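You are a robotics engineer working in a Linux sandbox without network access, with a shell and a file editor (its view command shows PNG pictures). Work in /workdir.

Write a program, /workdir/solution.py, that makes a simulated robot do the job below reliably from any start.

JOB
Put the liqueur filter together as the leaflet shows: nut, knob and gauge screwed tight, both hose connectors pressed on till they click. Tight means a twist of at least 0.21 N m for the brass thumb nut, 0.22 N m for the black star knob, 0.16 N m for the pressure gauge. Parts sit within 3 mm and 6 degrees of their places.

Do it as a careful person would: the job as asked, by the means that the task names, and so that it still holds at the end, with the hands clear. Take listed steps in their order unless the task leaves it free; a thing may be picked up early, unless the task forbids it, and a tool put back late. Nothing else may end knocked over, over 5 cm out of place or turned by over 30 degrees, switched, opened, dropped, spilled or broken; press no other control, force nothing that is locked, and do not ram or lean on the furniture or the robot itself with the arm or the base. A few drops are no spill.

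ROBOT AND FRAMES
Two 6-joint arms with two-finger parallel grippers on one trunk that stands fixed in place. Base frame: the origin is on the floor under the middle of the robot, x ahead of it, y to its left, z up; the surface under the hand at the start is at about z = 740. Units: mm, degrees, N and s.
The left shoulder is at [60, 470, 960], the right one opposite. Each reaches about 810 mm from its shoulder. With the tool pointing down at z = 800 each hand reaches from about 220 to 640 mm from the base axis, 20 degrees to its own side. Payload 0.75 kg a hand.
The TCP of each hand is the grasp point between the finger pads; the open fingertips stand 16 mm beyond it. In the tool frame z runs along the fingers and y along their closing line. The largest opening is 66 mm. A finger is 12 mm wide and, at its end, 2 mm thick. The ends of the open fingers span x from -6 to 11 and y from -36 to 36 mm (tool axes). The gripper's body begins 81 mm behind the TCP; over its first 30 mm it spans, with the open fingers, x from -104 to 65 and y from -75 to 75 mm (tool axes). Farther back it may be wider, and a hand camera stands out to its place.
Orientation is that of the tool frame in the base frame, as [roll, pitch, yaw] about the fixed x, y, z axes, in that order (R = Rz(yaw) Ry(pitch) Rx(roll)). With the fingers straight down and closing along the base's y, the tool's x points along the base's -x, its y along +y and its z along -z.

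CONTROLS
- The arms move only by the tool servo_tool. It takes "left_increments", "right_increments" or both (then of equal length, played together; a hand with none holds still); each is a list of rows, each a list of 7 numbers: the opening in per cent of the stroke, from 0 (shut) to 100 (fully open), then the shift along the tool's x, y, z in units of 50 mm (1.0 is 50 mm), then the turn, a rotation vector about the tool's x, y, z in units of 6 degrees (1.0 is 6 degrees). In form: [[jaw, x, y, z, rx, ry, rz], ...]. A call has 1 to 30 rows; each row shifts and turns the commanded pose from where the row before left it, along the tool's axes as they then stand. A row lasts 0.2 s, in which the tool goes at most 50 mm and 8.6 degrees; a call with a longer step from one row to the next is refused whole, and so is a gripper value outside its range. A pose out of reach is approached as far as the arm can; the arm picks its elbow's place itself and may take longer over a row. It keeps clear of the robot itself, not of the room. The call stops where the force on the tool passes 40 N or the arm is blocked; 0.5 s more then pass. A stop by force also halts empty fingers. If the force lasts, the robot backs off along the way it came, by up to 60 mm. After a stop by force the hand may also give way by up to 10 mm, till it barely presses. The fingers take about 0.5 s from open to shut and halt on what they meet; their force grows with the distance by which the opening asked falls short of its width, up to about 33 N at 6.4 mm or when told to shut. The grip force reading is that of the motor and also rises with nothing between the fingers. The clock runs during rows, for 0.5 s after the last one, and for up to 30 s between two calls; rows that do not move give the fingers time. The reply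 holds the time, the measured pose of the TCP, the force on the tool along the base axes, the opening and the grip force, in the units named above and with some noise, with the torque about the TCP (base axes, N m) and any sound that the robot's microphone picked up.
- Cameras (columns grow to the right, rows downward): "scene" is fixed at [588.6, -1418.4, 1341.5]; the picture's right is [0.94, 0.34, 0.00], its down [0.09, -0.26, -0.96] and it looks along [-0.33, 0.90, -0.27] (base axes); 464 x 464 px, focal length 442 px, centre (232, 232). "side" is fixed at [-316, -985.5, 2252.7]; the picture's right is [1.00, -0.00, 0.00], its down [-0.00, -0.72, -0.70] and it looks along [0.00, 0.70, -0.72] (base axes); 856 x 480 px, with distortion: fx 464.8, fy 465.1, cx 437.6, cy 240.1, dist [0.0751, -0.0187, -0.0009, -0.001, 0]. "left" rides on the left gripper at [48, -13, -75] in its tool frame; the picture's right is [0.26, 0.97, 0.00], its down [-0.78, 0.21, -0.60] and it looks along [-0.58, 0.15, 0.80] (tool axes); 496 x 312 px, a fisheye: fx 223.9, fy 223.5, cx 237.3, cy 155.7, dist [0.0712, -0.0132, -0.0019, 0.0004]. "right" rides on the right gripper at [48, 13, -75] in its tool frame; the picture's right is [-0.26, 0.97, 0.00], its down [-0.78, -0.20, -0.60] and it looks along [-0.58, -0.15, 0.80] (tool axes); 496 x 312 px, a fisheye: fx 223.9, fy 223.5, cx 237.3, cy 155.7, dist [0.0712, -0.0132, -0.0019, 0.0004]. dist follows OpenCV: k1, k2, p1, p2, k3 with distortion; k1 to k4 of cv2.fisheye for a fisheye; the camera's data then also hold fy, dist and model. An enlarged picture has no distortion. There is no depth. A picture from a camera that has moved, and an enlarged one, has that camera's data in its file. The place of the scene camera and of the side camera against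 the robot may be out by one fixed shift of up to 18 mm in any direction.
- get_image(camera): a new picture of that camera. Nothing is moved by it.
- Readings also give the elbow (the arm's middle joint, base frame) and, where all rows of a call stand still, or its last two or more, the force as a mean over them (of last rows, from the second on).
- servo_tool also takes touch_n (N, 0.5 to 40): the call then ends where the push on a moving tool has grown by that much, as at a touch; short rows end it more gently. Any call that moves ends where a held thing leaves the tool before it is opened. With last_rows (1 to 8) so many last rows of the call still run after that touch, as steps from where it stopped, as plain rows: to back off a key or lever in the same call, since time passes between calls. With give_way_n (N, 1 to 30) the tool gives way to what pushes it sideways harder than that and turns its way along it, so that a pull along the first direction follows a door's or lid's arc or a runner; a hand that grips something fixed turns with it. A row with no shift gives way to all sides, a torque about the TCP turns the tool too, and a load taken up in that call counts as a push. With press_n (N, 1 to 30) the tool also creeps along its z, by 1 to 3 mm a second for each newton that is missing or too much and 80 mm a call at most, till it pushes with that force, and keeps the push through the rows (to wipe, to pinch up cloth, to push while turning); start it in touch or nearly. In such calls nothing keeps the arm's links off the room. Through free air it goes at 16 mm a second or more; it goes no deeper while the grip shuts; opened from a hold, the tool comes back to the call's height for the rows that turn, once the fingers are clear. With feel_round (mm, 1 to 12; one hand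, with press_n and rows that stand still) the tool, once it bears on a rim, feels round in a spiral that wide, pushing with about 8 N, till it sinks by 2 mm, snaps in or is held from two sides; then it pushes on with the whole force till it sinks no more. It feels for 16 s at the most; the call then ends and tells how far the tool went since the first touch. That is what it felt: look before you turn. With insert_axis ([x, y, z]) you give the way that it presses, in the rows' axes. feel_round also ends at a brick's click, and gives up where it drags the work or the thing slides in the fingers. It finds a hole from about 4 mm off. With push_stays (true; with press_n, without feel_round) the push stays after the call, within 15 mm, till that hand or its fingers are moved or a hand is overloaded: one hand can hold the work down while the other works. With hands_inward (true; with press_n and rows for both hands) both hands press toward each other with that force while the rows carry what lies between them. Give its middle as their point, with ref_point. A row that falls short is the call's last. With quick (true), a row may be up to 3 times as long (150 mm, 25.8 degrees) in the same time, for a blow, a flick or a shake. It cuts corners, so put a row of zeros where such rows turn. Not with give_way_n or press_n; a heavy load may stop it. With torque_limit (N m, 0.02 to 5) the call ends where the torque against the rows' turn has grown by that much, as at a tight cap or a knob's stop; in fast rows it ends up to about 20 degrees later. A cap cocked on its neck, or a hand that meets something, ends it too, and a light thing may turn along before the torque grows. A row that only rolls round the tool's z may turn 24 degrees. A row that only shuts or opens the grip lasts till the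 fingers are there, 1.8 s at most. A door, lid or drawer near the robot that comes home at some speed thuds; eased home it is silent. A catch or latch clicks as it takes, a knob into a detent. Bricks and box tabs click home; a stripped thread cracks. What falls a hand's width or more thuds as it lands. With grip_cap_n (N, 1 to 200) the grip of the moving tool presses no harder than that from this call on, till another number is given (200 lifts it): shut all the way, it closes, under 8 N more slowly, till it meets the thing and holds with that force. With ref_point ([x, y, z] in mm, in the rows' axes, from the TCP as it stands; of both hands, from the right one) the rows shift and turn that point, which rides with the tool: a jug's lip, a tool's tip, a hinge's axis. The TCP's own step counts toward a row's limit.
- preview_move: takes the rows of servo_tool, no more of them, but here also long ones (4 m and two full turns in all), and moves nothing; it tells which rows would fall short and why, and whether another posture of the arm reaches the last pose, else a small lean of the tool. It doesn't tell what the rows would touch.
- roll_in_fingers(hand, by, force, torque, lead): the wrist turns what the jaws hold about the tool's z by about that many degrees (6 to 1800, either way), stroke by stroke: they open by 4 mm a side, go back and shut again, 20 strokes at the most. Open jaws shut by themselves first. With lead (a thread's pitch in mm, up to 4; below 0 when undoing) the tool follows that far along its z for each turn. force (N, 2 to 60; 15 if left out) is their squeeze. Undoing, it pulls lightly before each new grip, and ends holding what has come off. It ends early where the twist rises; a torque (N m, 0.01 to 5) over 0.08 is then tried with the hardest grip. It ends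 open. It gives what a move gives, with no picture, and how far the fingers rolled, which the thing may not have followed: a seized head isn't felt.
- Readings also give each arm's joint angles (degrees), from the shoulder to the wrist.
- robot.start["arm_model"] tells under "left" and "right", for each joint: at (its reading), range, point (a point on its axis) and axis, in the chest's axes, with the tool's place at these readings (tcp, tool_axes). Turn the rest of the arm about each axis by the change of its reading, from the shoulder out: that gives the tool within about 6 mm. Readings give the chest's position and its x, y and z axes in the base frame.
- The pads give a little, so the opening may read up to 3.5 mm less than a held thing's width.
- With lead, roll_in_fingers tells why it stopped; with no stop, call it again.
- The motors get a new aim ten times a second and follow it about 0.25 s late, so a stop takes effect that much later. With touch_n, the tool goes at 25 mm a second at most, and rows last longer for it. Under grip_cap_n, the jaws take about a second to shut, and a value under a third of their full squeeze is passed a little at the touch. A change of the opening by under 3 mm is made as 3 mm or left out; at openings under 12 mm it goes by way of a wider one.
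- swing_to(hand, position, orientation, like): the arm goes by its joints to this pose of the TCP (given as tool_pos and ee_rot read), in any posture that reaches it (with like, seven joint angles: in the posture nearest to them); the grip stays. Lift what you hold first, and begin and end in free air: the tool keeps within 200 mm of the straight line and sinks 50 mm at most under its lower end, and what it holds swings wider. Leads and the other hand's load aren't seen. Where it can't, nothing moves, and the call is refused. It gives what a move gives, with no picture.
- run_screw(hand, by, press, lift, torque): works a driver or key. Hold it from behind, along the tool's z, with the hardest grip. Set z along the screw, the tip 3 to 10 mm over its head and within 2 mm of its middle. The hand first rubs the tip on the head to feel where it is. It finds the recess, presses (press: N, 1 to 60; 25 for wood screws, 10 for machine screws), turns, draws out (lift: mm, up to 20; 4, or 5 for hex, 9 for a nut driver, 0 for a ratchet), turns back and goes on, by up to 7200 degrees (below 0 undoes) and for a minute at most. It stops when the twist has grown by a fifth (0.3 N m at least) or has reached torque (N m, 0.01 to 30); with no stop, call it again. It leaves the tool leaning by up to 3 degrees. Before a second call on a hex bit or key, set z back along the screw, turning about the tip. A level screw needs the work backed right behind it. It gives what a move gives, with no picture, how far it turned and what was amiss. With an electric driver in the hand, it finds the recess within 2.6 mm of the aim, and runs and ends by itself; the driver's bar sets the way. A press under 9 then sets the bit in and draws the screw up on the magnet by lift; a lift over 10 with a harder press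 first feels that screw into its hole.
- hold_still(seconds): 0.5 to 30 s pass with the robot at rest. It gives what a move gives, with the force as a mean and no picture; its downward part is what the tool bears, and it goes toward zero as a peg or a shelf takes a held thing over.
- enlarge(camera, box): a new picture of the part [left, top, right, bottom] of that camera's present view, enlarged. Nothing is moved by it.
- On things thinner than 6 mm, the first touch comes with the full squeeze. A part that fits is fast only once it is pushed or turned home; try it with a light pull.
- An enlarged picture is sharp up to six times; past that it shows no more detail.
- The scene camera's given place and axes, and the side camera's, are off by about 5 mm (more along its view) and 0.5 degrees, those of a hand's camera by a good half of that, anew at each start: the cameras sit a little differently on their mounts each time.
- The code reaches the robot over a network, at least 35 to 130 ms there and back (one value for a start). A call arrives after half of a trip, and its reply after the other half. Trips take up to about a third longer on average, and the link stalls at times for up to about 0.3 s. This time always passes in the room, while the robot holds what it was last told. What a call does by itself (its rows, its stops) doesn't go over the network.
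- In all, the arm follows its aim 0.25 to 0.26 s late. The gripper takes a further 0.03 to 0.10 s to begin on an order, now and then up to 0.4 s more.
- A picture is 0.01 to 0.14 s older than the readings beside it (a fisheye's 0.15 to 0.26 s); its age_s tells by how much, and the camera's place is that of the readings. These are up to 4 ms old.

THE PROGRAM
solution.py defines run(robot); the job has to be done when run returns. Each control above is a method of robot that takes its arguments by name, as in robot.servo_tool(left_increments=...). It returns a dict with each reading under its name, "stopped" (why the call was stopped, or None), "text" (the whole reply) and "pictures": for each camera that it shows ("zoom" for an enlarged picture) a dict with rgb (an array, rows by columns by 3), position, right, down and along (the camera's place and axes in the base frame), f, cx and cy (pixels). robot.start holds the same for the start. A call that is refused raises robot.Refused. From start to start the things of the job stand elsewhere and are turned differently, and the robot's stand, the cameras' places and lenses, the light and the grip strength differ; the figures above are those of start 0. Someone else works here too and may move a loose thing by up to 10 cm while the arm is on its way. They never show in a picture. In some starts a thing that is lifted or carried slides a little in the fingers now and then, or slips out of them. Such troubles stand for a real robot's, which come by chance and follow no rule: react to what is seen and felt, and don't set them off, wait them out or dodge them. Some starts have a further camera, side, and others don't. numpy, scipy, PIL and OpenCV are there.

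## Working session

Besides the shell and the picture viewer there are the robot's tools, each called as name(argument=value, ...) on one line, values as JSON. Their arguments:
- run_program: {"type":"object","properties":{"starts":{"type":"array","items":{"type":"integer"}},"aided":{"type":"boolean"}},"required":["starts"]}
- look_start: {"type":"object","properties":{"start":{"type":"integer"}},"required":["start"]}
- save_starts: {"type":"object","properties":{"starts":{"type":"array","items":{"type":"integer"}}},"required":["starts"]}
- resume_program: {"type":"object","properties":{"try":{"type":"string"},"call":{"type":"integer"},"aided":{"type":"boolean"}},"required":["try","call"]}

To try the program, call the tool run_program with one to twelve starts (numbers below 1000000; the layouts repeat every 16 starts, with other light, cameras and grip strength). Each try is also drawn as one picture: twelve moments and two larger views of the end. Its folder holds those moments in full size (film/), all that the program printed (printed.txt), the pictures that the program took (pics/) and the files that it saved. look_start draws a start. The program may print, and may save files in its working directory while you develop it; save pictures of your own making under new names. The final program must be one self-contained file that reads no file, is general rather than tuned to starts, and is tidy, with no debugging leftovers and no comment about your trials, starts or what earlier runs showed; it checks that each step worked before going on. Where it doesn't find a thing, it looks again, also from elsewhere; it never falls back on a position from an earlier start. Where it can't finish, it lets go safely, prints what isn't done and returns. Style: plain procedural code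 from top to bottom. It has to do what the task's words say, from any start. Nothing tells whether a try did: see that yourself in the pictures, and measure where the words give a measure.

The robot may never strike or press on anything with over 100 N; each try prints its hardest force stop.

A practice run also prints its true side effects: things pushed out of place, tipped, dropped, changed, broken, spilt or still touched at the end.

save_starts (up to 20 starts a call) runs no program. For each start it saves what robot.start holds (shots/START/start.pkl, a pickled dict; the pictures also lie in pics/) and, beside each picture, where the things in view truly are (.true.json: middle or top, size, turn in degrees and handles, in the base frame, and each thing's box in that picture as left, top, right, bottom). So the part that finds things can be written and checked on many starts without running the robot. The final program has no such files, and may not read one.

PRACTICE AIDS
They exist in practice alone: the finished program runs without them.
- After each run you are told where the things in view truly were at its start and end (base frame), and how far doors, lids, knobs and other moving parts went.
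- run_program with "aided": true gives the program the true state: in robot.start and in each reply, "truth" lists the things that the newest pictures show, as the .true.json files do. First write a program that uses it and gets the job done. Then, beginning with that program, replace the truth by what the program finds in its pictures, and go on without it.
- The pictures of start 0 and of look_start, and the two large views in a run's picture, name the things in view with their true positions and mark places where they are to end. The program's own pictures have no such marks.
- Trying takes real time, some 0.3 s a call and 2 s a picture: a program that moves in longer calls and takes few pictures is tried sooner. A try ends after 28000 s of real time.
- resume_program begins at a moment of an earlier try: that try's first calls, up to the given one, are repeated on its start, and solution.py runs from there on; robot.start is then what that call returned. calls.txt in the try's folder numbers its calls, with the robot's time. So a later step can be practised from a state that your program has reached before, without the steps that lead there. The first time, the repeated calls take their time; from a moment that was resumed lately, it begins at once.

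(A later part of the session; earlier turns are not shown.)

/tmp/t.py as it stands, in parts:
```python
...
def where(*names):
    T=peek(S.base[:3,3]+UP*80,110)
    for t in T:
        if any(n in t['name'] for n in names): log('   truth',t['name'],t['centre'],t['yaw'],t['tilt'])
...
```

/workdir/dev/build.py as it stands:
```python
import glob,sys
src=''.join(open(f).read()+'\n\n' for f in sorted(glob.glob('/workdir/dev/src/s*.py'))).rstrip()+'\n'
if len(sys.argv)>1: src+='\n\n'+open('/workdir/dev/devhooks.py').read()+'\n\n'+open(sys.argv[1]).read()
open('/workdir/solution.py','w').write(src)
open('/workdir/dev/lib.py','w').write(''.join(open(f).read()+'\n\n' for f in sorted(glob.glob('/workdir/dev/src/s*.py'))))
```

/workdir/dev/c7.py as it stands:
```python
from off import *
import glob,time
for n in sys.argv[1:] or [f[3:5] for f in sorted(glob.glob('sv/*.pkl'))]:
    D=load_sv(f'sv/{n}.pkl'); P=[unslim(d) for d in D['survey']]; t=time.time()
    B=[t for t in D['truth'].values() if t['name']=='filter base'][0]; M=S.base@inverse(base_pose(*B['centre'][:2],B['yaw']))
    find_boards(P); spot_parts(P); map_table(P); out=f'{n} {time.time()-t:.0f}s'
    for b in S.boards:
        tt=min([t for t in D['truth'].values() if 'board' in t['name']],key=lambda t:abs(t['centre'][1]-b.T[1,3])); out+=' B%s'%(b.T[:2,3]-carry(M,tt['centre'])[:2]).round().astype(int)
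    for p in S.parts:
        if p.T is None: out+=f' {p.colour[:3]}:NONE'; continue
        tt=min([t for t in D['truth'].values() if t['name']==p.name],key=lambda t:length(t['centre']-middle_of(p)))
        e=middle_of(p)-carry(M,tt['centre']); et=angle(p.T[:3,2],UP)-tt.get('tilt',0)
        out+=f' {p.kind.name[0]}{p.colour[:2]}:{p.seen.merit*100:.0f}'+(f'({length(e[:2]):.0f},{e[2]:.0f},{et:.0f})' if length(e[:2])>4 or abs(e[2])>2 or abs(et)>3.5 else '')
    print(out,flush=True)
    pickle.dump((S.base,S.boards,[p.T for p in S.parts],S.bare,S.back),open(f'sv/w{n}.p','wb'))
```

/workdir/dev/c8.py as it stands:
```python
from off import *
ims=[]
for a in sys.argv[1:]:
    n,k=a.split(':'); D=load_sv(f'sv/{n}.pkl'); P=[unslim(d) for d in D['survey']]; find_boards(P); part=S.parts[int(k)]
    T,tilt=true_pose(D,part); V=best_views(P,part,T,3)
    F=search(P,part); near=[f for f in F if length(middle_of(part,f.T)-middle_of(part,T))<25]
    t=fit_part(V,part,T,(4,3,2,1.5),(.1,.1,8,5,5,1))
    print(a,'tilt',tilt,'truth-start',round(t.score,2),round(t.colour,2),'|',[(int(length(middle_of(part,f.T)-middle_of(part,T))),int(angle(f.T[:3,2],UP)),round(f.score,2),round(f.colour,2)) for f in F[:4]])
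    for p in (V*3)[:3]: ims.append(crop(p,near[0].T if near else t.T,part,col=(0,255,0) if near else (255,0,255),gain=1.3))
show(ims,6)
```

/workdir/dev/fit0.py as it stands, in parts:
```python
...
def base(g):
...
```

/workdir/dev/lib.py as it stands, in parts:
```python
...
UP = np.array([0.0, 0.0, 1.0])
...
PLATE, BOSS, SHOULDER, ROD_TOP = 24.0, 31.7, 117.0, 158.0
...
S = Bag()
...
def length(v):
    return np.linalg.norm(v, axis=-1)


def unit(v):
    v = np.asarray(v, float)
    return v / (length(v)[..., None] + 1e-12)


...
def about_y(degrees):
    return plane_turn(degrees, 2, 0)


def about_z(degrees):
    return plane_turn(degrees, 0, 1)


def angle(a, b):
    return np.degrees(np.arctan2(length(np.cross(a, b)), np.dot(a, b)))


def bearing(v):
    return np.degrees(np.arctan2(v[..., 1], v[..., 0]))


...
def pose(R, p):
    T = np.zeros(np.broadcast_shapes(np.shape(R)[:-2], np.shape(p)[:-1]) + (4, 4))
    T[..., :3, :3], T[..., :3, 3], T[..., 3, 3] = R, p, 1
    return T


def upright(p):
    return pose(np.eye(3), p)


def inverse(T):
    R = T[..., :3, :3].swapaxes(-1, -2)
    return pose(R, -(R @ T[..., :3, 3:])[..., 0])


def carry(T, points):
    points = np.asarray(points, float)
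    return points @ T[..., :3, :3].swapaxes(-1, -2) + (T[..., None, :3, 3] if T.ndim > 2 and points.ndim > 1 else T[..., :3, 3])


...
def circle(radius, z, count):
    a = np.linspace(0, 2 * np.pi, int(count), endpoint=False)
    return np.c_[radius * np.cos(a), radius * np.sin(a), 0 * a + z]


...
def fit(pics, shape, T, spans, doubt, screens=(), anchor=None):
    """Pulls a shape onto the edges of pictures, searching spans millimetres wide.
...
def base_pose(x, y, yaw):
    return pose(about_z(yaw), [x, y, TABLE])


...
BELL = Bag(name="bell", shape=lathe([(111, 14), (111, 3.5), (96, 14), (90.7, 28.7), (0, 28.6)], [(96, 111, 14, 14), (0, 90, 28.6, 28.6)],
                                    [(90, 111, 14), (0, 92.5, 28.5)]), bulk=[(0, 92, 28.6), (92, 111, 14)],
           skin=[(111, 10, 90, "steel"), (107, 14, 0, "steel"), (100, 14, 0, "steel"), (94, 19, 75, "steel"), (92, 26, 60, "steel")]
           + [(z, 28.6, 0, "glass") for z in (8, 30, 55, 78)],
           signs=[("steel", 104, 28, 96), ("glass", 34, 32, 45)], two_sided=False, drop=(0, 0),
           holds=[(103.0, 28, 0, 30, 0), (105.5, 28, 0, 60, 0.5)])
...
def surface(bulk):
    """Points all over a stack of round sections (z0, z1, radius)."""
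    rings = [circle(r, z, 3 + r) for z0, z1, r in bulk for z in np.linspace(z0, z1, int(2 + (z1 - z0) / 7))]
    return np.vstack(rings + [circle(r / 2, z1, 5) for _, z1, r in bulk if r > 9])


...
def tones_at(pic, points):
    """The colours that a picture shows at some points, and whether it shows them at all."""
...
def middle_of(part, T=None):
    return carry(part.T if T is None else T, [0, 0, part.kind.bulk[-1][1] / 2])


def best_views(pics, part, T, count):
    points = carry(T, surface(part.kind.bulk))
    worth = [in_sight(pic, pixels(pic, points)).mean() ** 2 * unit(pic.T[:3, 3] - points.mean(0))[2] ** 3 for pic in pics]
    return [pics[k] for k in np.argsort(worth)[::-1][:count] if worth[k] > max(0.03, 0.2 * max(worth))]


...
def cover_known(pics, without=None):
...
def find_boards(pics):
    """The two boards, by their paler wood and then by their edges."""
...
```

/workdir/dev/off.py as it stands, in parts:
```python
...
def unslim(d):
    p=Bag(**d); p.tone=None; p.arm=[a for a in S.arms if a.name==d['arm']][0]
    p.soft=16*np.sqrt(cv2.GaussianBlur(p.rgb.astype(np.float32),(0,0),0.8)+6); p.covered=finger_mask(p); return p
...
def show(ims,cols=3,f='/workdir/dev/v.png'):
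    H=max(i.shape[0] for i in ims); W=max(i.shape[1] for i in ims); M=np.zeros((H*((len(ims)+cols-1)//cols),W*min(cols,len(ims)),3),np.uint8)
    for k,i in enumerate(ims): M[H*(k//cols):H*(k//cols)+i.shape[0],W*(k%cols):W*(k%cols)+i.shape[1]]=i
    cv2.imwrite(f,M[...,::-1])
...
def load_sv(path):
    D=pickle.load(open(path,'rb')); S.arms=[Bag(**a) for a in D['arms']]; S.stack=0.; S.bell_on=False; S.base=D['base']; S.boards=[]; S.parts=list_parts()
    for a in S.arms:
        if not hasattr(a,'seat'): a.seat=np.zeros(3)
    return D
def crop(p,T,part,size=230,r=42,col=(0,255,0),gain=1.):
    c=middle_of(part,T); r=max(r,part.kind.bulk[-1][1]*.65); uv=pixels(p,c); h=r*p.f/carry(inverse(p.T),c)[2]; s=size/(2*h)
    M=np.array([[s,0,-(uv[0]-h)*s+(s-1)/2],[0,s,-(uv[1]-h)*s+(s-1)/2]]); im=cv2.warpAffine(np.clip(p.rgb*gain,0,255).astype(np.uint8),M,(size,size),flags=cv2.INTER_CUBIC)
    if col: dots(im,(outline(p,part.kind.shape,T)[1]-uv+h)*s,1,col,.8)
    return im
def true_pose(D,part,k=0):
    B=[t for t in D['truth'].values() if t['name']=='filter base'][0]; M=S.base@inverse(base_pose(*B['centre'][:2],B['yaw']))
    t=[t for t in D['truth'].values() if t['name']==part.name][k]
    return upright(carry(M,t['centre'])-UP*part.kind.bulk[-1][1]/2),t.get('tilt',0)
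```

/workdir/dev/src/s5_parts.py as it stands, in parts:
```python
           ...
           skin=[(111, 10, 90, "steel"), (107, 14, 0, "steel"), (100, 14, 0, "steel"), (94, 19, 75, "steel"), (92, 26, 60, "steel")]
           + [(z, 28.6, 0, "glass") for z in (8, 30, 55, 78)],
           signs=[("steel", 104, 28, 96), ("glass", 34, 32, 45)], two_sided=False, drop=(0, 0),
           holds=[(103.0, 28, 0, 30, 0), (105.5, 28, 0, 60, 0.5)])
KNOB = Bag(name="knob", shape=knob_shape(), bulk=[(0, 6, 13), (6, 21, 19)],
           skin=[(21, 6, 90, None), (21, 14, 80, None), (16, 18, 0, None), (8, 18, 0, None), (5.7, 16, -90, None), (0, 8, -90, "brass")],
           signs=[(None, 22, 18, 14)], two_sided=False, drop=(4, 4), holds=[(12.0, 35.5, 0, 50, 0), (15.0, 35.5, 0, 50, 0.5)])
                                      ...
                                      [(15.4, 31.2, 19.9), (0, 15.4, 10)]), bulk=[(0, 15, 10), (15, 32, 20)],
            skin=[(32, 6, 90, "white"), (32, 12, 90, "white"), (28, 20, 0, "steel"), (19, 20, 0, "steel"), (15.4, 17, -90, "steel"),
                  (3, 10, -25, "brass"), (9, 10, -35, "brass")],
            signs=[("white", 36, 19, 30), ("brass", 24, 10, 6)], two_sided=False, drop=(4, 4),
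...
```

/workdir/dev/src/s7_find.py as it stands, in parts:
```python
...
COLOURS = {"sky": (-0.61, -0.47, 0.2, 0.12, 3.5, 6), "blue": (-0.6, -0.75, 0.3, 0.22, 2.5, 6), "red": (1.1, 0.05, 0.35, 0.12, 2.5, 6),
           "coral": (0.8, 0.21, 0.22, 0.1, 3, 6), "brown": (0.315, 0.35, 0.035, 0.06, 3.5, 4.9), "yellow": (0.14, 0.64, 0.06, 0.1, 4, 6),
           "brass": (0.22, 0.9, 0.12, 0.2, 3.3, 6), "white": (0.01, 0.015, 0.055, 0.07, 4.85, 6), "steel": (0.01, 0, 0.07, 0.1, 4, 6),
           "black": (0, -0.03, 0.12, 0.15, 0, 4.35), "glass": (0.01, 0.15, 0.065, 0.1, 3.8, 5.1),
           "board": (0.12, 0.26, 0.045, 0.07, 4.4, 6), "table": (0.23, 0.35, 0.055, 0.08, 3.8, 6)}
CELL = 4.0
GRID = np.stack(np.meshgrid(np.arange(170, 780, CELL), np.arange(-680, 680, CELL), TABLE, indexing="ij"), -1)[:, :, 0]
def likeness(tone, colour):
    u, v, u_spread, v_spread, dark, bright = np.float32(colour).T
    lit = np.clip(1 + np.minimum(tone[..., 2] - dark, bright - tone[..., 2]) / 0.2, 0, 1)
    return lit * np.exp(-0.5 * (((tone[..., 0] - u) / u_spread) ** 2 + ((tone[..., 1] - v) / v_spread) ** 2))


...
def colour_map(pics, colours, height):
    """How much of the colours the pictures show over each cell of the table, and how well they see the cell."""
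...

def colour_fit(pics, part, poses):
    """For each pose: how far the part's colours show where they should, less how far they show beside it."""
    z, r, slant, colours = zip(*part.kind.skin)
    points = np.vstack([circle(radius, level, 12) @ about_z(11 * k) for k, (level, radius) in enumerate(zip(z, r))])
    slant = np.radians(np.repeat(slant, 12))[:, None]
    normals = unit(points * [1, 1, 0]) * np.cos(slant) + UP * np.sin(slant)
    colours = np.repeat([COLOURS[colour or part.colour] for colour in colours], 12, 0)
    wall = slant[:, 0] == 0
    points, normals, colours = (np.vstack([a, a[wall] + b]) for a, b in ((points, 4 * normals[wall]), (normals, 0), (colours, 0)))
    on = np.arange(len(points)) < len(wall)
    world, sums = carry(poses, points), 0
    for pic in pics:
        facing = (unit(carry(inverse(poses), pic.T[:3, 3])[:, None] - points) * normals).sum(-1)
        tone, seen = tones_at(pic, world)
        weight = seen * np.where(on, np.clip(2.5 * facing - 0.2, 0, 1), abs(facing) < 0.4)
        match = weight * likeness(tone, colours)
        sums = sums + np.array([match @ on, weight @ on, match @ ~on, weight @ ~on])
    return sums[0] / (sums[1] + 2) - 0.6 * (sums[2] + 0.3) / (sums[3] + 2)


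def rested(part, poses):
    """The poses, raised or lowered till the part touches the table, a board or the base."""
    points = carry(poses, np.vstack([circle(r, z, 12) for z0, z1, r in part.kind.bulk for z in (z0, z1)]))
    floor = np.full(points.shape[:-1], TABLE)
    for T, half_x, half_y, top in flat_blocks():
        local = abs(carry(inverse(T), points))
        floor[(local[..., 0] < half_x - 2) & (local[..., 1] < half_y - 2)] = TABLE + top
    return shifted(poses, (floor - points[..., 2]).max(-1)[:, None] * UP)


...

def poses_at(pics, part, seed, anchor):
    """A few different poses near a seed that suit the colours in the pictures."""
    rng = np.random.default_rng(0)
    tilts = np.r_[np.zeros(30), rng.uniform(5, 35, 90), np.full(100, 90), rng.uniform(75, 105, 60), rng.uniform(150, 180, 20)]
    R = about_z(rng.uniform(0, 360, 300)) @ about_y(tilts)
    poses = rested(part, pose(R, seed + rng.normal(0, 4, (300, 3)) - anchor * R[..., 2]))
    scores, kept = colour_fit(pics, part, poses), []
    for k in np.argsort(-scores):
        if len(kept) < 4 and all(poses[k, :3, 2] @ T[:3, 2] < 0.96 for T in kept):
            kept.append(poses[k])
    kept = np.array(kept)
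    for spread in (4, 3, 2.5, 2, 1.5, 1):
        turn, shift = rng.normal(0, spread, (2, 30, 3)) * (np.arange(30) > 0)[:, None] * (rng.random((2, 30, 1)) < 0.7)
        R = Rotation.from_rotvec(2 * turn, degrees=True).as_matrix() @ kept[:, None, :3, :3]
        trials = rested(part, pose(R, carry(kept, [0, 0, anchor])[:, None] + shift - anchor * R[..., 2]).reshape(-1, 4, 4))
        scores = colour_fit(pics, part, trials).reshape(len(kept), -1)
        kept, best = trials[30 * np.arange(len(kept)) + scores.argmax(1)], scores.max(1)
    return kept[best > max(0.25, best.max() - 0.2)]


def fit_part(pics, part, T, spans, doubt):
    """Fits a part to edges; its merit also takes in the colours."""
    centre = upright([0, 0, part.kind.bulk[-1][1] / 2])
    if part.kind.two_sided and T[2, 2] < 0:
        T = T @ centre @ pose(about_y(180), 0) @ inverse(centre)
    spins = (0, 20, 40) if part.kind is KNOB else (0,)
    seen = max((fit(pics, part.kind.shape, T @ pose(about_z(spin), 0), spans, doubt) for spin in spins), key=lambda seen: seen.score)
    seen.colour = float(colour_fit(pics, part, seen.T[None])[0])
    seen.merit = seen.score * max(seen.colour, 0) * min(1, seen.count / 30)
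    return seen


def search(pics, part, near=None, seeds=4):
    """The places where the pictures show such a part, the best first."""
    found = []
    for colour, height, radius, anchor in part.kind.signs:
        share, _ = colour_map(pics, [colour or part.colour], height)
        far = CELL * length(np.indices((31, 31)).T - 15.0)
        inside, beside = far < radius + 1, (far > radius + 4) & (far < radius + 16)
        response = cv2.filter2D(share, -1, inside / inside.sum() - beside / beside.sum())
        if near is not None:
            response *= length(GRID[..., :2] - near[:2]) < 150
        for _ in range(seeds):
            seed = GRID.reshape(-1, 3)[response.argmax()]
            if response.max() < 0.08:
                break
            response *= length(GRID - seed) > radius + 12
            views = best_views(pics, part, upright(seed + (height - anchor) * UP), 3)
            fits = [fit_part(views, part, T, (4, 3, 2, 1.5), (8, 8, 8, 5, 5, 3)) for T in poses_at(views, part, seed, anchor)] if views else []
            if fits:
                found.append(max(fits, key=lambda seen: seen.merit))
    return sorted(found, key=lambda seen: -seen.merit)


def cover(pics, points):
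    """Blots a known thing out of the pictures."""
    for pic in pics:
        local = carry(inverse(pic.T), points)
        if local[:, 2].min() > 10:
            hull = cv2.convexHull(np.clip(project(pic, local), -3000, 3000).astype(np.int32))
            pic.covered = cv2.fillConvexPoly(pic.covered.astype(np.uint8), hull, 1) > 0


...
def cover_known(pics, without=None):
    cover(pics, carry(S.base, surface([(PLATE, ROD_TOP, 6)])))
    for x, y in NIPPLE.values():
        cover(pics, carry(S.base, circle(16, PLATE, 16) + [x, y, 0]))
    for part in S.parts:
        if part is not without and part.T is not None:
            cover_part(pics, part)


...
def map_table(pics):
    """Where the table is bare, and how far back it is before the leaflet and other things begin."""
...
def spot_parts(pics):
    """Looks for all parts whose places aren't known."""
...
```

```bash
cd /workdir; python3 - <<'E'
import re
s=open('dev/src/s7_find.py').read()
a=s.index('def poses_at'); b=s.index('def search')
new='''def poses_at(pics, part, seed, anchor):
    """For each way of resting, the pose near a seed that suits the colours in the pictures best."""
    draw = np.random.default_rng(0)
    low, high = np.array([(0, 0), (12, 35), (12, 35), (84, 96), (84, 96), (180, 180)], float).T[:, :, None]
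    best = np.c_[np.tile(seed[:2], (6, 1)), [0, 0, 180, 0, 180, 0], (low + high) / 2]
    for spread, count in (((4, 4, 60, 8), 50), ((4, 4, 25, 6), 30), ((3, 3, 12, 5), 25), ((2, 2, 8, 4), 25), ((1, 1, 4, 3), 25)):
        trials = best[:, None] + draw.normal(0, spread, (count, 4)) * (np.arange(count) > 0)[:, None]
        trials[..., 3] = np.clip(trials[..., 3], low, high)
        R = (about_z(trials[..., 2]) @ about_y(trials[..., 3])).reshape(-1, 3, 3)
        poses = rested(part, pose(R, trials[..., :3].reshape(-1, 3) - anchor * R[..., 2]))
        scores = (colour_fit(pics, part, poses) * steadiness(part, poses)).reshape(6, -1)
        best, poses = trials[np.arange(6), scores.argmax(1)], poses[count * np.arange(6) + scores.argmax(1)]
    return poses[scores.max(1) > max(0.12, 0.55 * scores.max())]


def steadiness(part, poses):
    """Less than one for poses from which a part would drop flat."""
    centre = upright([0, 0, part.kind.bulk[-1][1] / 2])
    tilt = np.degrees(np.arccos(np.clip(poses[:, 2, 2], -1, 1)))
    level = pose(about_z(bearing(poses[:, :3, 2])) @ about_y(90 * np.round(tilt / 90)), (poses @ centre)[:, :3, 3]) @ inverse(centre)
    above = (rested(part, poses) @ centre)[:, 2, 3] - (rested(part, level) @ centre)[:, 2, 3]
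    return np.interp(above, [1.5, 4], [1, 0.65])


def fit_part(pics, part, T, spans, doubt):
    """Fits a part to edges; its merit also takes in the colours."""
    centre = upright([0, 0, part.kind.bulk[-1][1] / 2])
    if part.kind.two_sided and T[2, 2] < 0:
        T = T @ centre @ pose(about_y(180), 0) @ inverse(centre)
    spins = (0, 20, 40) if part.kind is KNOB else (0,)
    seen = max((fit(pics, part.kind.shape, T @ pose(about_z(spin), 0), spans, doubt) for spin in spins), key=lambda seen: seen.score)
    seen.colour = float(colour_fit(pics, part, seen.T[None])[0])
    seen.merit = seen.score * np.sqrt(max(seen.colour, 0)) * min(1, seen.count / 50)
    return seen


'''
s=s[:a]+new+s[b:]
s=s.replace('''            if fits:
                found.append''','''            for seen in fits:
                seen.merit *= steadiness(part, seen.T[None])[0]
            if fits:
                found.append''')
s=s.replace("(8, 8, 8, 5, 5, 3)) for T in poses_at","(4, 4, 8, 5, 5, 2)) for T in poses_at")
open('dev/src/s7_find.py','w').write(s)
s=open('dev/src/s5_parts.py').read()
s=s.replace('''+ [(z, 28.6, 0, "glass") for z in (8, 30, 55, 78)],''','''+ [(z, 28.6, 0, "glass") for z in (16, 36, 56, 76)] + [(4, 28.6, 0, "steel")],''')
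open('dev/src/s5_parts.py','w').write(s)
E
python3 dev/build.py; cd dev; time python3 c7.py | sed -E 's/ d(sk|br|ye|wh):[0-9]+( |$)/ /g;s/ d(sk|br|ye|wh):[0-9]+( |$)/ /g'; python3 c8.py 17:11 18:8 20:8 20:9 26:11 30:9 31:10 25:9
```

```text
16 5s B[-4  0] B[-1  1] rco:40(4,-2,-7) dsk:45(4,-2,1) dye:63(4,-2,1) dsk:43(4,-2,2) dwh:45(5,-1,1) nbr:48 bst:37(5,-2,1) kbl:57 gwh:42(1,-1,4) pre:44(1,-2,1) pbl:40
17 6s B[-1  0] B[-1  2] rco:44 dye:52 nbr:51 bst:39 kbl:47 gwh:34(329,0,-8) pre:40 pbl:40
18 6s B[-4 -1] B[-3 -1] rco:46(2,-2,1) dsk:50(2,-2,3) dye:53(2,-2,1) dsk:32(2,-1,-6) nbr:25(4,-1,2) bst:46 kbl:37 gwh:43(2,-1,7) pre:47(2,-3,0) pbl:44
19 6s B[-1  1] B[1 0] rco:59 dye:67 nbr:71 bst:45 kbl:43 gwh:49 pre:51 pbl:39
20 6s B[1 0] B[-1  0] rco:60 dye:71 nbr:53 ste:NONE kbl:35(380,4,58) gwh:47 pre:44 pbl:48
21 7s B[-3  1] B[-1  1] rco:55 dsk:61(4,-0,0) dsk:54 nbr:59 bst:39 kbl:59 gwh:50(2,-0,10) pre:46 pbl:46
23 7s B[ 0 -2] B[-1  0] rco:57 dye:50 dsk:39(2,1,-4) nbr:64 bst:41 kbl:50 gwh:45 pre:44 pbl:48(1,-0,5)
24 6s B[-1  1] B[1 0] rco:37 dsk:62(1,-2,1) dsk:60(3,-4,1) dye:67(2,-3,1) dsk:45(2,-3,-0) dwh:60(2,-3,-1) nbr:51 bst:44 kbl:52 gwh:36(2,0,7) pre:43 pbl:40(2,-1,5)
25 7s B[-4  0] B[0 0] rco:55 dbr:61(1,-2,0) dsk:59(2,-2,1) dye:63(2,-2,1) nbr:72 bst:43(518,-34,92) kbl:51 gwh:39(1,-3,6) pre:31 pbl:59(1,-2,-0)
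26 6s B[-3 -1] B[ 0 -1] rco:60 dsk:69(2,-2,-1) dwh:65(4,-2,1) dsk:66(3,-2,1) nbr:62 bst:36 kbl:51 gwh:31(3,2,8) pre:44 pbl:36
28 7s B[-3  1] B[-2  0] rco:51 dsk:55(2,-2,1) dbr:54(1,-2,1) dsk:52(3,-2,0) dsk:40(2,-3,1) nbr:58 bst:50 kbl:52 gwh:47 pre:43 pbl:44(1,-3,3)
30 6s B[-1  0] B[-1  0] rco:61 dye:65 nbr:61 ste:NONE kbl:46 gwh:37(0,-1,7) pre:46 pbl:44
31 7s B[0 1] B[-5  0] rco:48 dye:60 nbr:54(3,1,5) bst:39(4,1,1) kbl:42(6,0,2) gwh:39(4,1,4) pre:24 pbl:37(5,0,0)
17:11 tilt 92 truth-start 0.13 0.28 | [(329, 84, 0.37, 0.84), (485, 93, 0.25, 0.84), (498, 35, 0.36, 0.59), (1, 92, 0.36, 0.3)]
18:8 tilt 22 truth-start 0.25 0.58 | [(4, 24, 0.32, 0.62), (577, 85, 0.35, 0.23), (464, 83, 0.2, 0.32), (633, 86, 0.29, 0.05)]
20:8 tilt 0 truth-start 0.67 0.62 | [(0, 0, 0.68, 0.61), (565, 82, 0.37, 0.21), (455, 5, 0.22, 0.23)]
20:9 tilt 90 truth-start 0.12 0.03 | [(8, 89, 0.27, 0.43), (10, 97, 0.26, 0.41), (246, 86, 0.22, 0.48), (325, 91, 0.17, 0.39)]
26:11 tilt 0 truth-start 0.45 0.4 | [(1, 9, 0.34, 0.45), (345, 95, 0.23, 0.82), (463, 14, 0.28, 0.59), (580, 83, 0.24, 0.71)]
30:9 tilt 90 truth-start 0.13 0.23 | [(14, 96, 0.24, 0.5), (13, 92, 0.24, 0.35), (644, 89, 0.23, 0.33), (364, 177, 0.25, 0.21)]
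31:10 tilt 0 truth-start 0.24 0.53 | [(6, 1, 0.55, 0.6), (318, 82, 0.39, 0.35), (1090, 85, 0.2, 0.57), (989, 96, 0.14, 0.22)]
25:9 tilt 0 truth-start 0.51 0.54 | [(519, 91, 0.66, 0.55), (0, 0, 0.52, 0.54), (558, 89, 0.38, 0.43), (307, 95, 0.27, 0.34)]
real	1m24.954s
user	1m24.848s
sys	0m0.252s
```

View /workdir/dev/v.png

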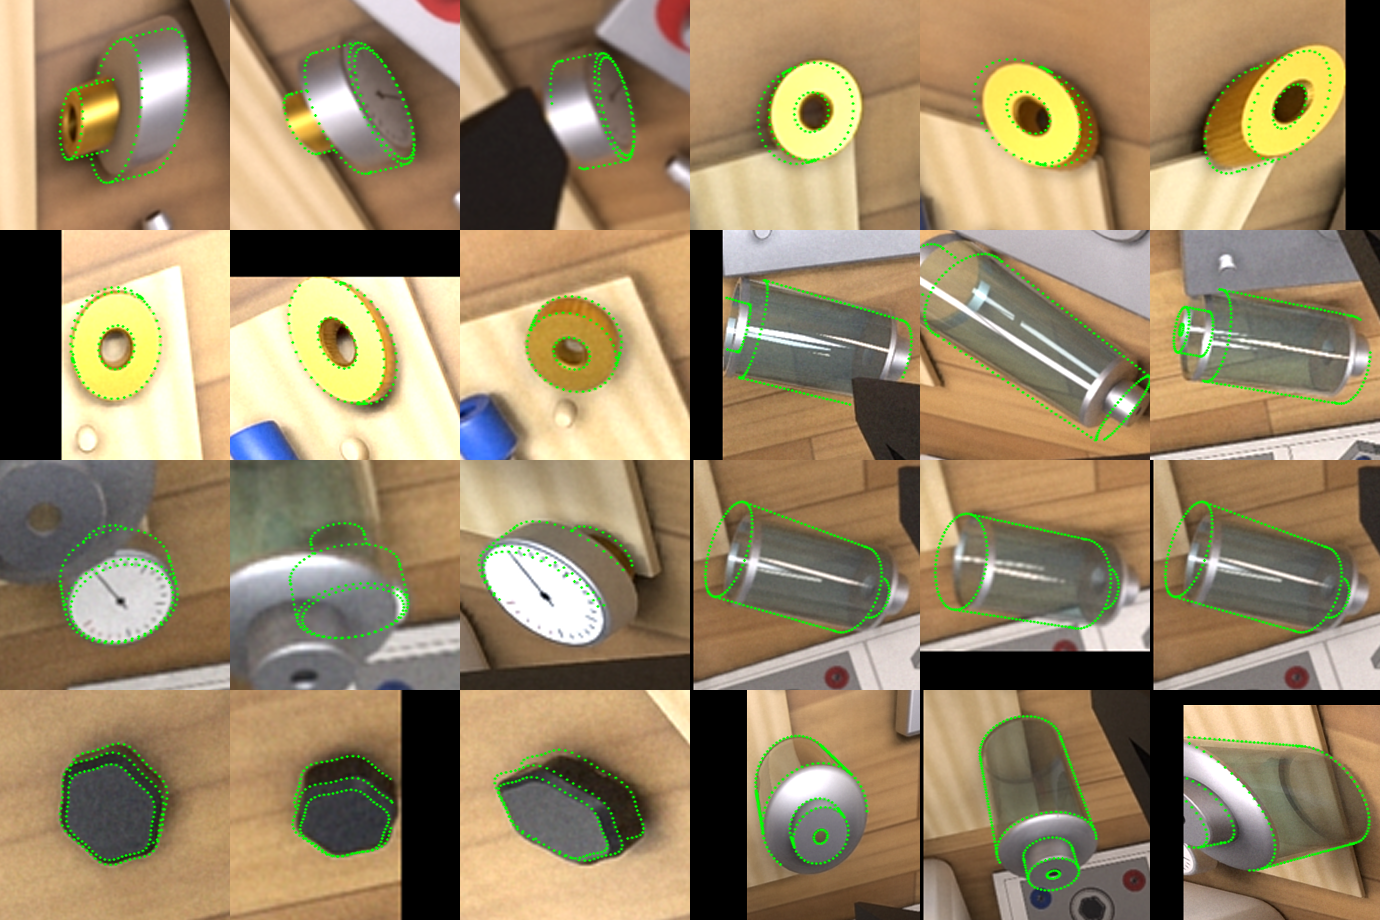

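```bash
cd /workdir/dev; cat > c9.py <<'E'
from off import *
ims=[]
for n in ('20','30'):
    D=load_sv(f'sv/{n}.pkl'); P=[unslim(d) for d in D['survey']]; find_boards(P); part=S.parts[9]
    T,tilt=true_pose(D,part); c=middle_of(part,T); V=best_views(P,part,T,3)
    best=None
    for h in range(0,360,6):
        R=about_z(h)@about_y(90); T1=pose(R,c-R[:,2]*55.5)
        f=fit(V,BELL.shape,T1,(4,3,2,1.5),(1,1,4,2,2,1))
        if best is None or f.score>best.score: best=f
    print(n,best.score,best.count,bearing(best.T[:3,2]),colour_fit(V,part,best.T[None]))
    for p in V: ims.append(crop(p,best.T,part,460,gain=1.2))
    for z in range(2,111,6):
        out=[]
        for p in V:
            r=28.6 if z<92 else 14; pts=carry(best.T,circle(r,z,24)); 
            fc=(unit(p.T[:3,3]-pts)*unit(pts-carry(best.T,[0,0,z]))).sum(1)>.4
            t,s=tones_at(p,pts); out.append(np.median(t[s&fc],0) if (s&fc).any() else None)
        print(z,*out)
show(ims,3)
E
python3 c9.py
```

```text
20 0.553667887622891 567 64.10820035260711 [0.52]
2 [ 0.02 -0.    4.66] [ 0.02 -0.01  4.77] [0.03 0.02 4.69]
8 [-0.06  0.07  4.51] [0.09 0.25 4.81] [-0.02  0.14  4.63]
14 [-0.04  0.09  4.53] [0.08 0.25 4.79] [-0.03  0.15  4.64]
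20 [-0.05  0.07  4.5 ] [0.05 0.2  4.75] [-0.04  0.14  4.65]
26 [-0.04  0.08  4.49] [-0.02  0.12  4.63] [-0.02  0.12  4.6 ]
32 [-0.05  0.09  4.51] [-0.02  0.14  4.63] [-0.01  0.12  4.58]
38 [-0.04  0.07  4.45] [-0.02  0.14  4.6 ] [-0.01  0.12  4.59]
44 [-0.05  0.07  4.46] [-0.02  0.13  4.58] [-0.01  0.11  4.56]
50 [-0.04  0.05  4.44] [-0.02  0.14  4.6 ] [-0.01  0.12  4.61]
56 [-0.04  0.06  4.44] [-0.02  0.14  4.59] [-0.01  0.11  4.58]
62 [-0.06  0.05  4.45] [-0.02  0.13  4.56] [-0.02  0.12  4.59]
68 [-0.01  0.04  4.4 ] [-0.01  0.12  4.56] [0.02 0.12 4.54]
74 [0.01 0.07 4.34] [-0.02  0.12  4.54] [0.03 0.1  4.46]
80 [0.02 0.08 4.33] [-0.02  0.1   4.48] [0.04 0.12 4.5 ]
86 [0.04 0.08 4.35] [-0.02  0.08  4.49] [0.05 0.12 4.48]
92 [0.04 0.1  4.36] [0.11 0.09 4.49] [0.04 0.12 4.5 ]
98 [0.01 0.   5.12] [ 0.03 -0.    4.37] [0.04 0.06 4.76]
104 [ 0.02 -0.    4.68] [0.03 0.   4.64] [0.03 0.01 4.72]
110 [0.07 0.06 4.76] [0.05 0.01 4.69] [0.1  0.13 4.84]
30 0.4992650232044195 382 60.376484550843244 [0.51]
2 [0.03 0.04 4.59] [0.05 0.06 4.67]
8 [-0.01  0.12  4.4 ] [0.02 0.13 4.53]
14 [-0.    0.13  4.4 ] [0.02 0.16 4.5 ]
20 [-0.    0.11  4.39] [0.01 0.16 4.5 ]
26 [-0.    0.12  4.38] [0.02 0.15 4.52]
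32 [-0.01  0.12  4.39] [0.01 0.14 4.49]
38 [-0.01  0.12  4.4 ] [-0.01  0.14  4.49]
44 [-0.01  0.11  4.38] [-0.01  0.14  4.45]
50 [-0.01  0.1   4.35] [-0.    0.11  4.43]
56 [-0.01  0.08  4.37] [-0.02  0.11  4.42]
62 [-0.01  0.08  4.34] [0.01 0.1  4.35]
68 [0.02 0.1  4.28] [0.03 0.11 4.37]
74 [0.04 0.11 4.25] [0.03 0.11 4.35]
80 [0.04 0.1  4.26] [0.03 0.11 4.38]
86 [0.04 0.1  4.3 ] [0.06 0.11 4.36]
92 [0.03 0.1  4.29] [0.04 0.1  4.38]
98 [0.05 0.06 4.38] [0.06 0.09 4.42]
104 [0.03 0.01 4.64] [0.05 0.03 4.87]
110 [0.11 0.12 4.63] [0.07 0.06 4.81]
```

View /workdir/dev/v.png

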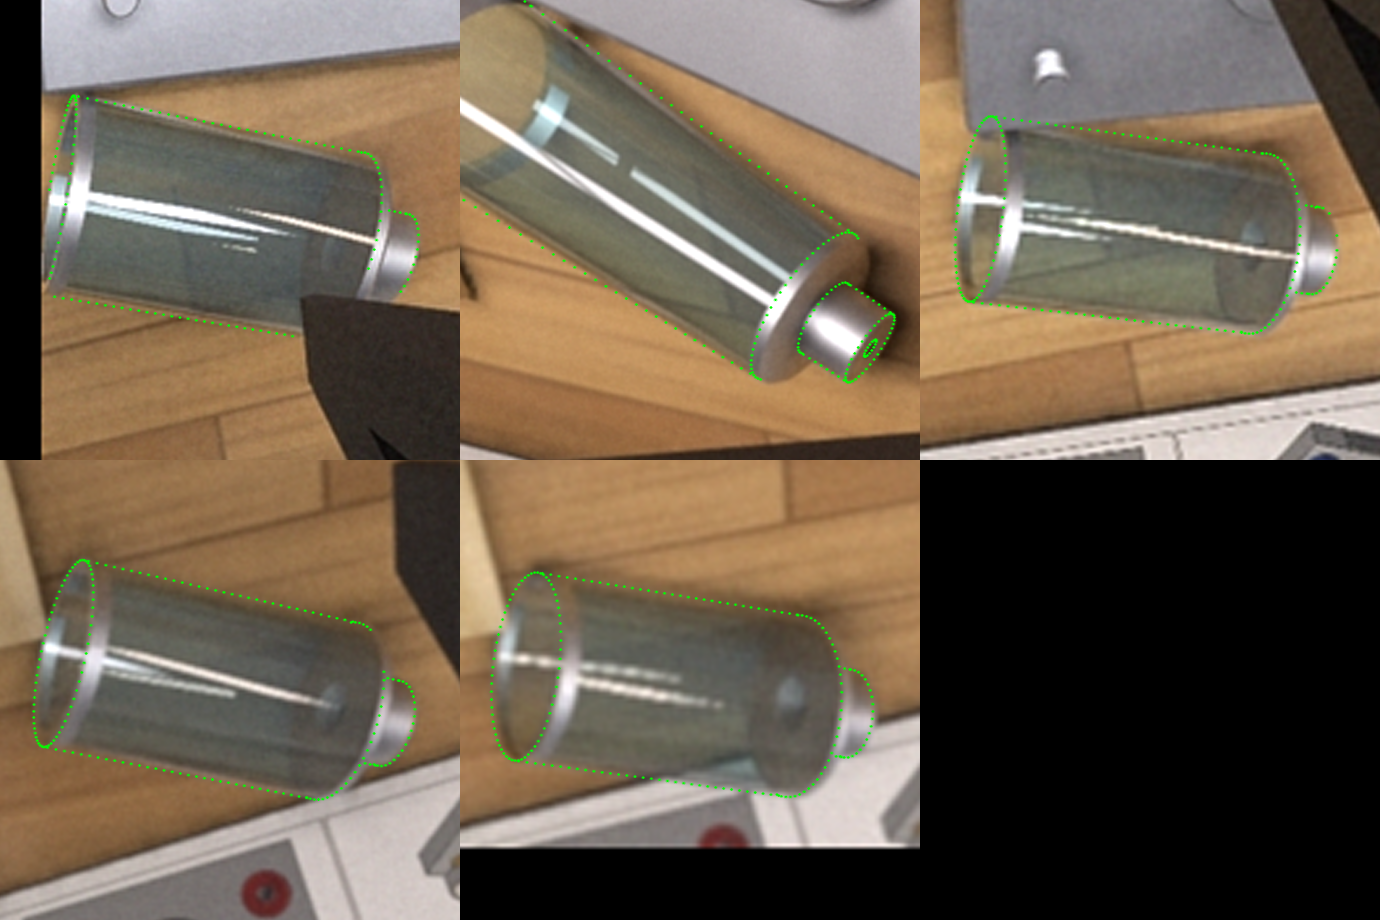

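```bash
cd /workdir; python3 - <<'E'
s=open('dev/src/s7_find.py').read()
a=s.index('def colour_fit'); b=s.index('def rested')
s=s[:a]+'''def colour_fit(pics, part, poses):
    """For each pose: how far the part's colours show where they should, less how far they show beside it."""
    z, r, slant, names = zip(*part.kind.skin)
    points = np.vstack([circle(radius, level, 12) @ about_z(11 * k) for k, (level, radius) in enumerate(zip(z, r))])
    slant = np.radians(np.repeat(slant, 12))[:, None]
    normals = unit(points * [1, 1, 0]) * np.cos(slant) + UP * np.sin(slant)
    names, which = np.unique(np.repeat([name or part.colour for name in names], 12), return_inverse=True)
    wall = slant[:, 0] == 0
    points, normals, which = (np.concatenate([a, a[wall] + b]) for a, b in ((points, 4 * normals[wall]), (normals, 0), (which, 0)))
    on = np.arange(len(points)) < len(wall)
    groups = np.float32(np.c_[(which[:, None] == np.arange(len(names))) & on[:, None], ~on])
    world, matches, weights = carry(poses, points), 0, 0
    for pic in pics:
        facing = (unit(carry(inverse(poses), pic.T[:3, 3])[:, None] - points) * normals).sum(-1)
        tone, seen = tones_at(pic, world)
        weight = seen * np.where(on, np.clip(2.5 * facing - 0.2, 0, 1), abs(facing) < 0.4)
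        matches = matches + (weight * likeness(tone, np.array([COLOURS[name] for name in names])[which])) @ groups
        weights = weights + weight @ groups
    share, say = matches / (weights + 1), np.sqrt(weights[:, :-1])
    return (share[:, :-1] * say).sum(1) / (say.sum(1) + 0.2) - 0.6 * share[:, -1]


'''+s[b:]
a=s.index('def fit_part'); b=s.index('def cover(')
s=s[:a]+'''def end_for_end(part, T):
    return T @ pose(about_y(180), [0, 0, part.kind.bulk[-1][1]])


def fit_part(pics, part, T, spans, doubt):
    """Fits a part to edges; its merit also takes in the colours."""
    if part.kind.two_sided and T[2, 2] < 0:
        T = end_for_end(part, T)
    spins = (0, 20, 40) if part.kind is KNOB else (0,)
    seen = max((fit(pics, part.kind.shape, T @ pose(about_z(spin), 0), spans, doubt) for spin in spins), key=lambda seen: seen.score)
    seen.colour = float(colour_fit(pics, part, seen.T[None])[0])
    seen.merit = seen.score * np.sqrt(max(seen.colour, 0)) * min(1, seen.count / 50)
    return seen


def best_rest(pics, part, starts):
    """The best of the fits from several starting poses."""
    fits = [fit_part(pics, part, T, (4, 3, 2, 1.5), (*[0.7 if abs(T[2, 2]) > 0.999 else 4] * 2, 8, 5, 5, 2)) for T in starts]
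    for seen in fits:
        seen.merit *= steadiness(part, seen.T[None])[0]
    return max(fits, key=lambda seen: seen.merit)


def search(pics, part, near=None, seeds=4):
    """The places on the table where the pictures show such a part, the best first."""
    found, far = [], CELL * length(np.indices((41, 41)).T - 20.0)
    wood, weights = colour_map(pics, ["table", "board"], 4)
    shown = np.float32(weights > 0.02)
    for colour, height, radius, anchor in part.kind.signs:
        share, _ = colour_map(pics, [colour or part.colour], height)
        inside, beside = far < radius + 1, (far > radius + 4) & (far < radius + 16)
        ring = np.float32((far > radius + 12) & (far < radius + 45))
        on_table = np.clip((cv2.filter2D(shown * (wood > 0.2), -1, ring) + 20) / (cv2.filter2D(shown, -1, ring) + 30) / 0.6, 0, 1)
        response = cv2.filter2D(share, -1, inside / inside.sum() - beside / beside.sum()) * on_table
        if near is not None:
            response *= length(GRID[..., :2] - near[:2]) < 150
        for _ in range(seeds):
            cell = np.unravel_index(response.argmax(), response.shape)
            if response[cell] < 0.08:
                break
            response *= length(GRID - GRID[cell]) > radius + 12
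            views = best_views(pics, part, upright(GRID[cell] + (height - anchor) * UP), 3)
            starts = poses_at(views, part, GRID[cell], anchor) if views else []
            if len(starts):
                seen = best_rest(views, part, starts)
                if abs(seen.T[2, 2]) < 0.5 and seen.merit > 0.1:
                    steps = np.array([0, -0.16, -0.08, 0.08, 0.16]) * part.kind.bulk[-1][1]
                    seen = best_rest(views, part, [T @ upright(step * UP) for T in (seen.T, end_for_end(part, seen.T)) for step in steps])
                seen.merit *= on_table[cell]
                found.append(seen)
    return sorted(found, key=lambda seen: -seen.merit)


'''+s[b:]
s=s.replace('''    cover(pics, carry(S.base, surface([(PLATE, ROD_TOP, 6)])))
''','''    cover(pics, carry(S.base, surface([(PLATE, ROD_TOP, 6)])))
    cover(pics, carry(S.base, circle(23, BOSS, 16)))
''')
open('dev/src/s7_find.py','w').write(s)
s=open('dev/src/s5_parts.py').read()
s=s.replace('''+ [(4, 28.6, 0, "steel")],''','''+ [(2.5, 28.6, 0, "steel")],''')
s=s.replace('''"glass", 34, 32, 45''','''"glass", 34, 32, 48''')
s=s.replace('''[(32, 6, 90, "white"), (32, 12, 90, "white"), (28, 20, 0, "steel"), (19, 20, 0, "steel"), (15.4, 17, -90, "steel"),
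                  (3, 10, -25, "brass"), (9, 10, -35, "brass")]''','''[(32, 6, 90, "steel"), (32, 12, 90, "steel"), (23, 20, 0, "steel"), (3, 10, -25, "brass"), (9, 10, -35, "brass")]''')
open('dev/src/s5_parts.py','w').write(s)
s=open('dev/src/s7_find.py').read()
s=s.replace('"glass": (0.01, 0.15, 0.065, 0.1, 3.8, 5.1)','"glass": (0, 0.13, 0.06, 0.08, 3.8, 5.1)')
open('dev/src/s7_find.py','w').write(s)
E
cat > dev/c7.py <<'E'
from off import *
import glob,time
for n in sys.argv[1:] or [f[3:5] for f in sorted(glob.glob('sv/*.pkl'))]:
    D=load_sv(f'sv/{n}.pkl'); P=[unslim(d) for d in D['survey']]; t=time.time()
    B=[t for t in D['truth'].values() if t['name']=='filter base'][0]; M=S.base@inverse(base_pose(*B['centre'][:2],B['yaw']))
    find_boards(P); runner={}; s0=lib.search
    def srch(pics,part,*a,**k):
        F=s0(pics,part,*a,**k); tt=[carry(M,t['centre']) for t in D['truth'].values() if t['name']==part.name]
        runner[part.name]=max([f.merit for f in F if min(length(middle_of(part,f.T)-c) for c in tt)>25]+[0]); return F
    lib.search=srch; spot_parts(P); lib.search=s0; map_table(P); out=f'{n} {time.time()-t:.0f}s'
    for p in S.parts:
        if p.T is None: out+=f' {p.colour[:3]}:NONE'; continue
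        tt=min([t for t in D['truth'].values() if t['name']==p.name],key=lambda t:length(t['centre']-middle_of(p)))
        e=middle_of(p)-carry(M,tt['centre']); et=angle(p.T[:3,2],UP)-tt.get('tilt',0)
        bad=length(e[:2])>5.5 or abs(e[2])>4 or abs(et)>5; m=p.seen.merit; r=runner[p.name]
        if bad or m<.33 or r>.2: out+=f' {p.kind.name[:2]}{p.colour[:2]}:{m*100:.0f}/{r*100:.0f}'+(f'({length(e[:2]):.0f},{e[2]:.0f},{et:.0f})' if bad else '')
    print(out,flush=True)
    pickle.dump((S.base,S.boards,[p.T for p in S.parts],S.bare,S.back),open(f'sv/w{n}.p','wb'))
E
python3 dev/build.py; cd dev; time python3 c7.py
```

```text
16 7s rico:39/0(4,-2,-9) diwh:43/42 best:32/20(6,-1,1) gawh:46/27
17 8s diwh:55/33 gawh:39/23
18 8s diwh:41/28 disk:32/0(2,-1,-6) nubr:25/11 gawh:45/19(2,-0,8)
19 8s diwh:70/30 best:44/33 gawh:56/23
20 9s diwh:60/24 knbl:22/10(2,-2,-31) gawh:53/21
21 9s gawh:47/18(1,1,8)
23 8s diwh:60/32 gawh:30/21(2,-1,13)
24 10s
25 10s best:36/36(521,-32,91) gawh:25/24(4,-0,10)
26 9s diwh:65/34 best:33/31 gawh:31/18
28 9s gawh:39/23(0,-1,13)
30 9s best:22/13 gawh:53/28
31 10s diwh:57/20 knbl:42/7(6,0,1) gawh:44/20(6,1,0)
real	1m57.962s
user	1m52.625s
sys	0m0.546s
```

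```bash
cd /workdir/dev; cat > c8.py <<'E'
from off import *
ims=[]
for a in sys.argv[1:]:
    n,k,*w=a.split(':'); D=load_sv(f'sv/{n}.pkl'); P=[unslim(d) for d in D['survey']]; find_boards(P); part=S.parts[int(k)]; cover_known(P)
    T,tilt=true_pose(D,part)
    F=search(P,part); near=[f for f in F if (length(middle_of(part,f.T)-middle_of(part,T))<25)!=bool(w)]
    if near: T=near[0].T
    V=best_views(P,part,T,3)
    print(a,'tilt',tilt,[(middle_of(part,f.T).round(),int(angle(f.T[:3,2],UP)),round(f.score,2),round(f.colour,2),f.count) for f in near[:1]])
    for p in (V*3)[:3]: ims.append(crop(p,T,part,col=(0,255,0) if near else (255,0,255),gain=1.3))
show(ims,6)
E
python3 c8.py 25:9:f 19:9:f 16:6:f 20:10 23:11 28:11 25:11 30:9
```

```text
25:9:f tilt 0 [(array([ 723., -555.,  772.]), 90, 0.68, 0.43, 48)]
19:9:f tilt 0 [(array([774., 573., 771.]), 90, 0.6, 0.29, 69)]
16:6:f tilt 0 [(array([680., 496., 762.]), 84, 0.5, 0.49, 113)]
20:10 tilt 31 [(array([ 404., -369.,  753.]), 0, 0.26, 0.71, 466)]
23:11 tilt 0 [(array([ 489., -260.,  764.]), 13, 0.36, 0.79, 359)]
28:11 tilt 0 [(array([ 438., -258.,  764.]), 13, 0.45, 0.83, 350)]
25:11 tilt 0 [(array([ 543., -203.,  765.]), 10, 0.27, 0.87, 398)]
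30:9 tilt 90 [(array([624., -95., 771.]), 94, 0.32, 0.47, 363)]
```

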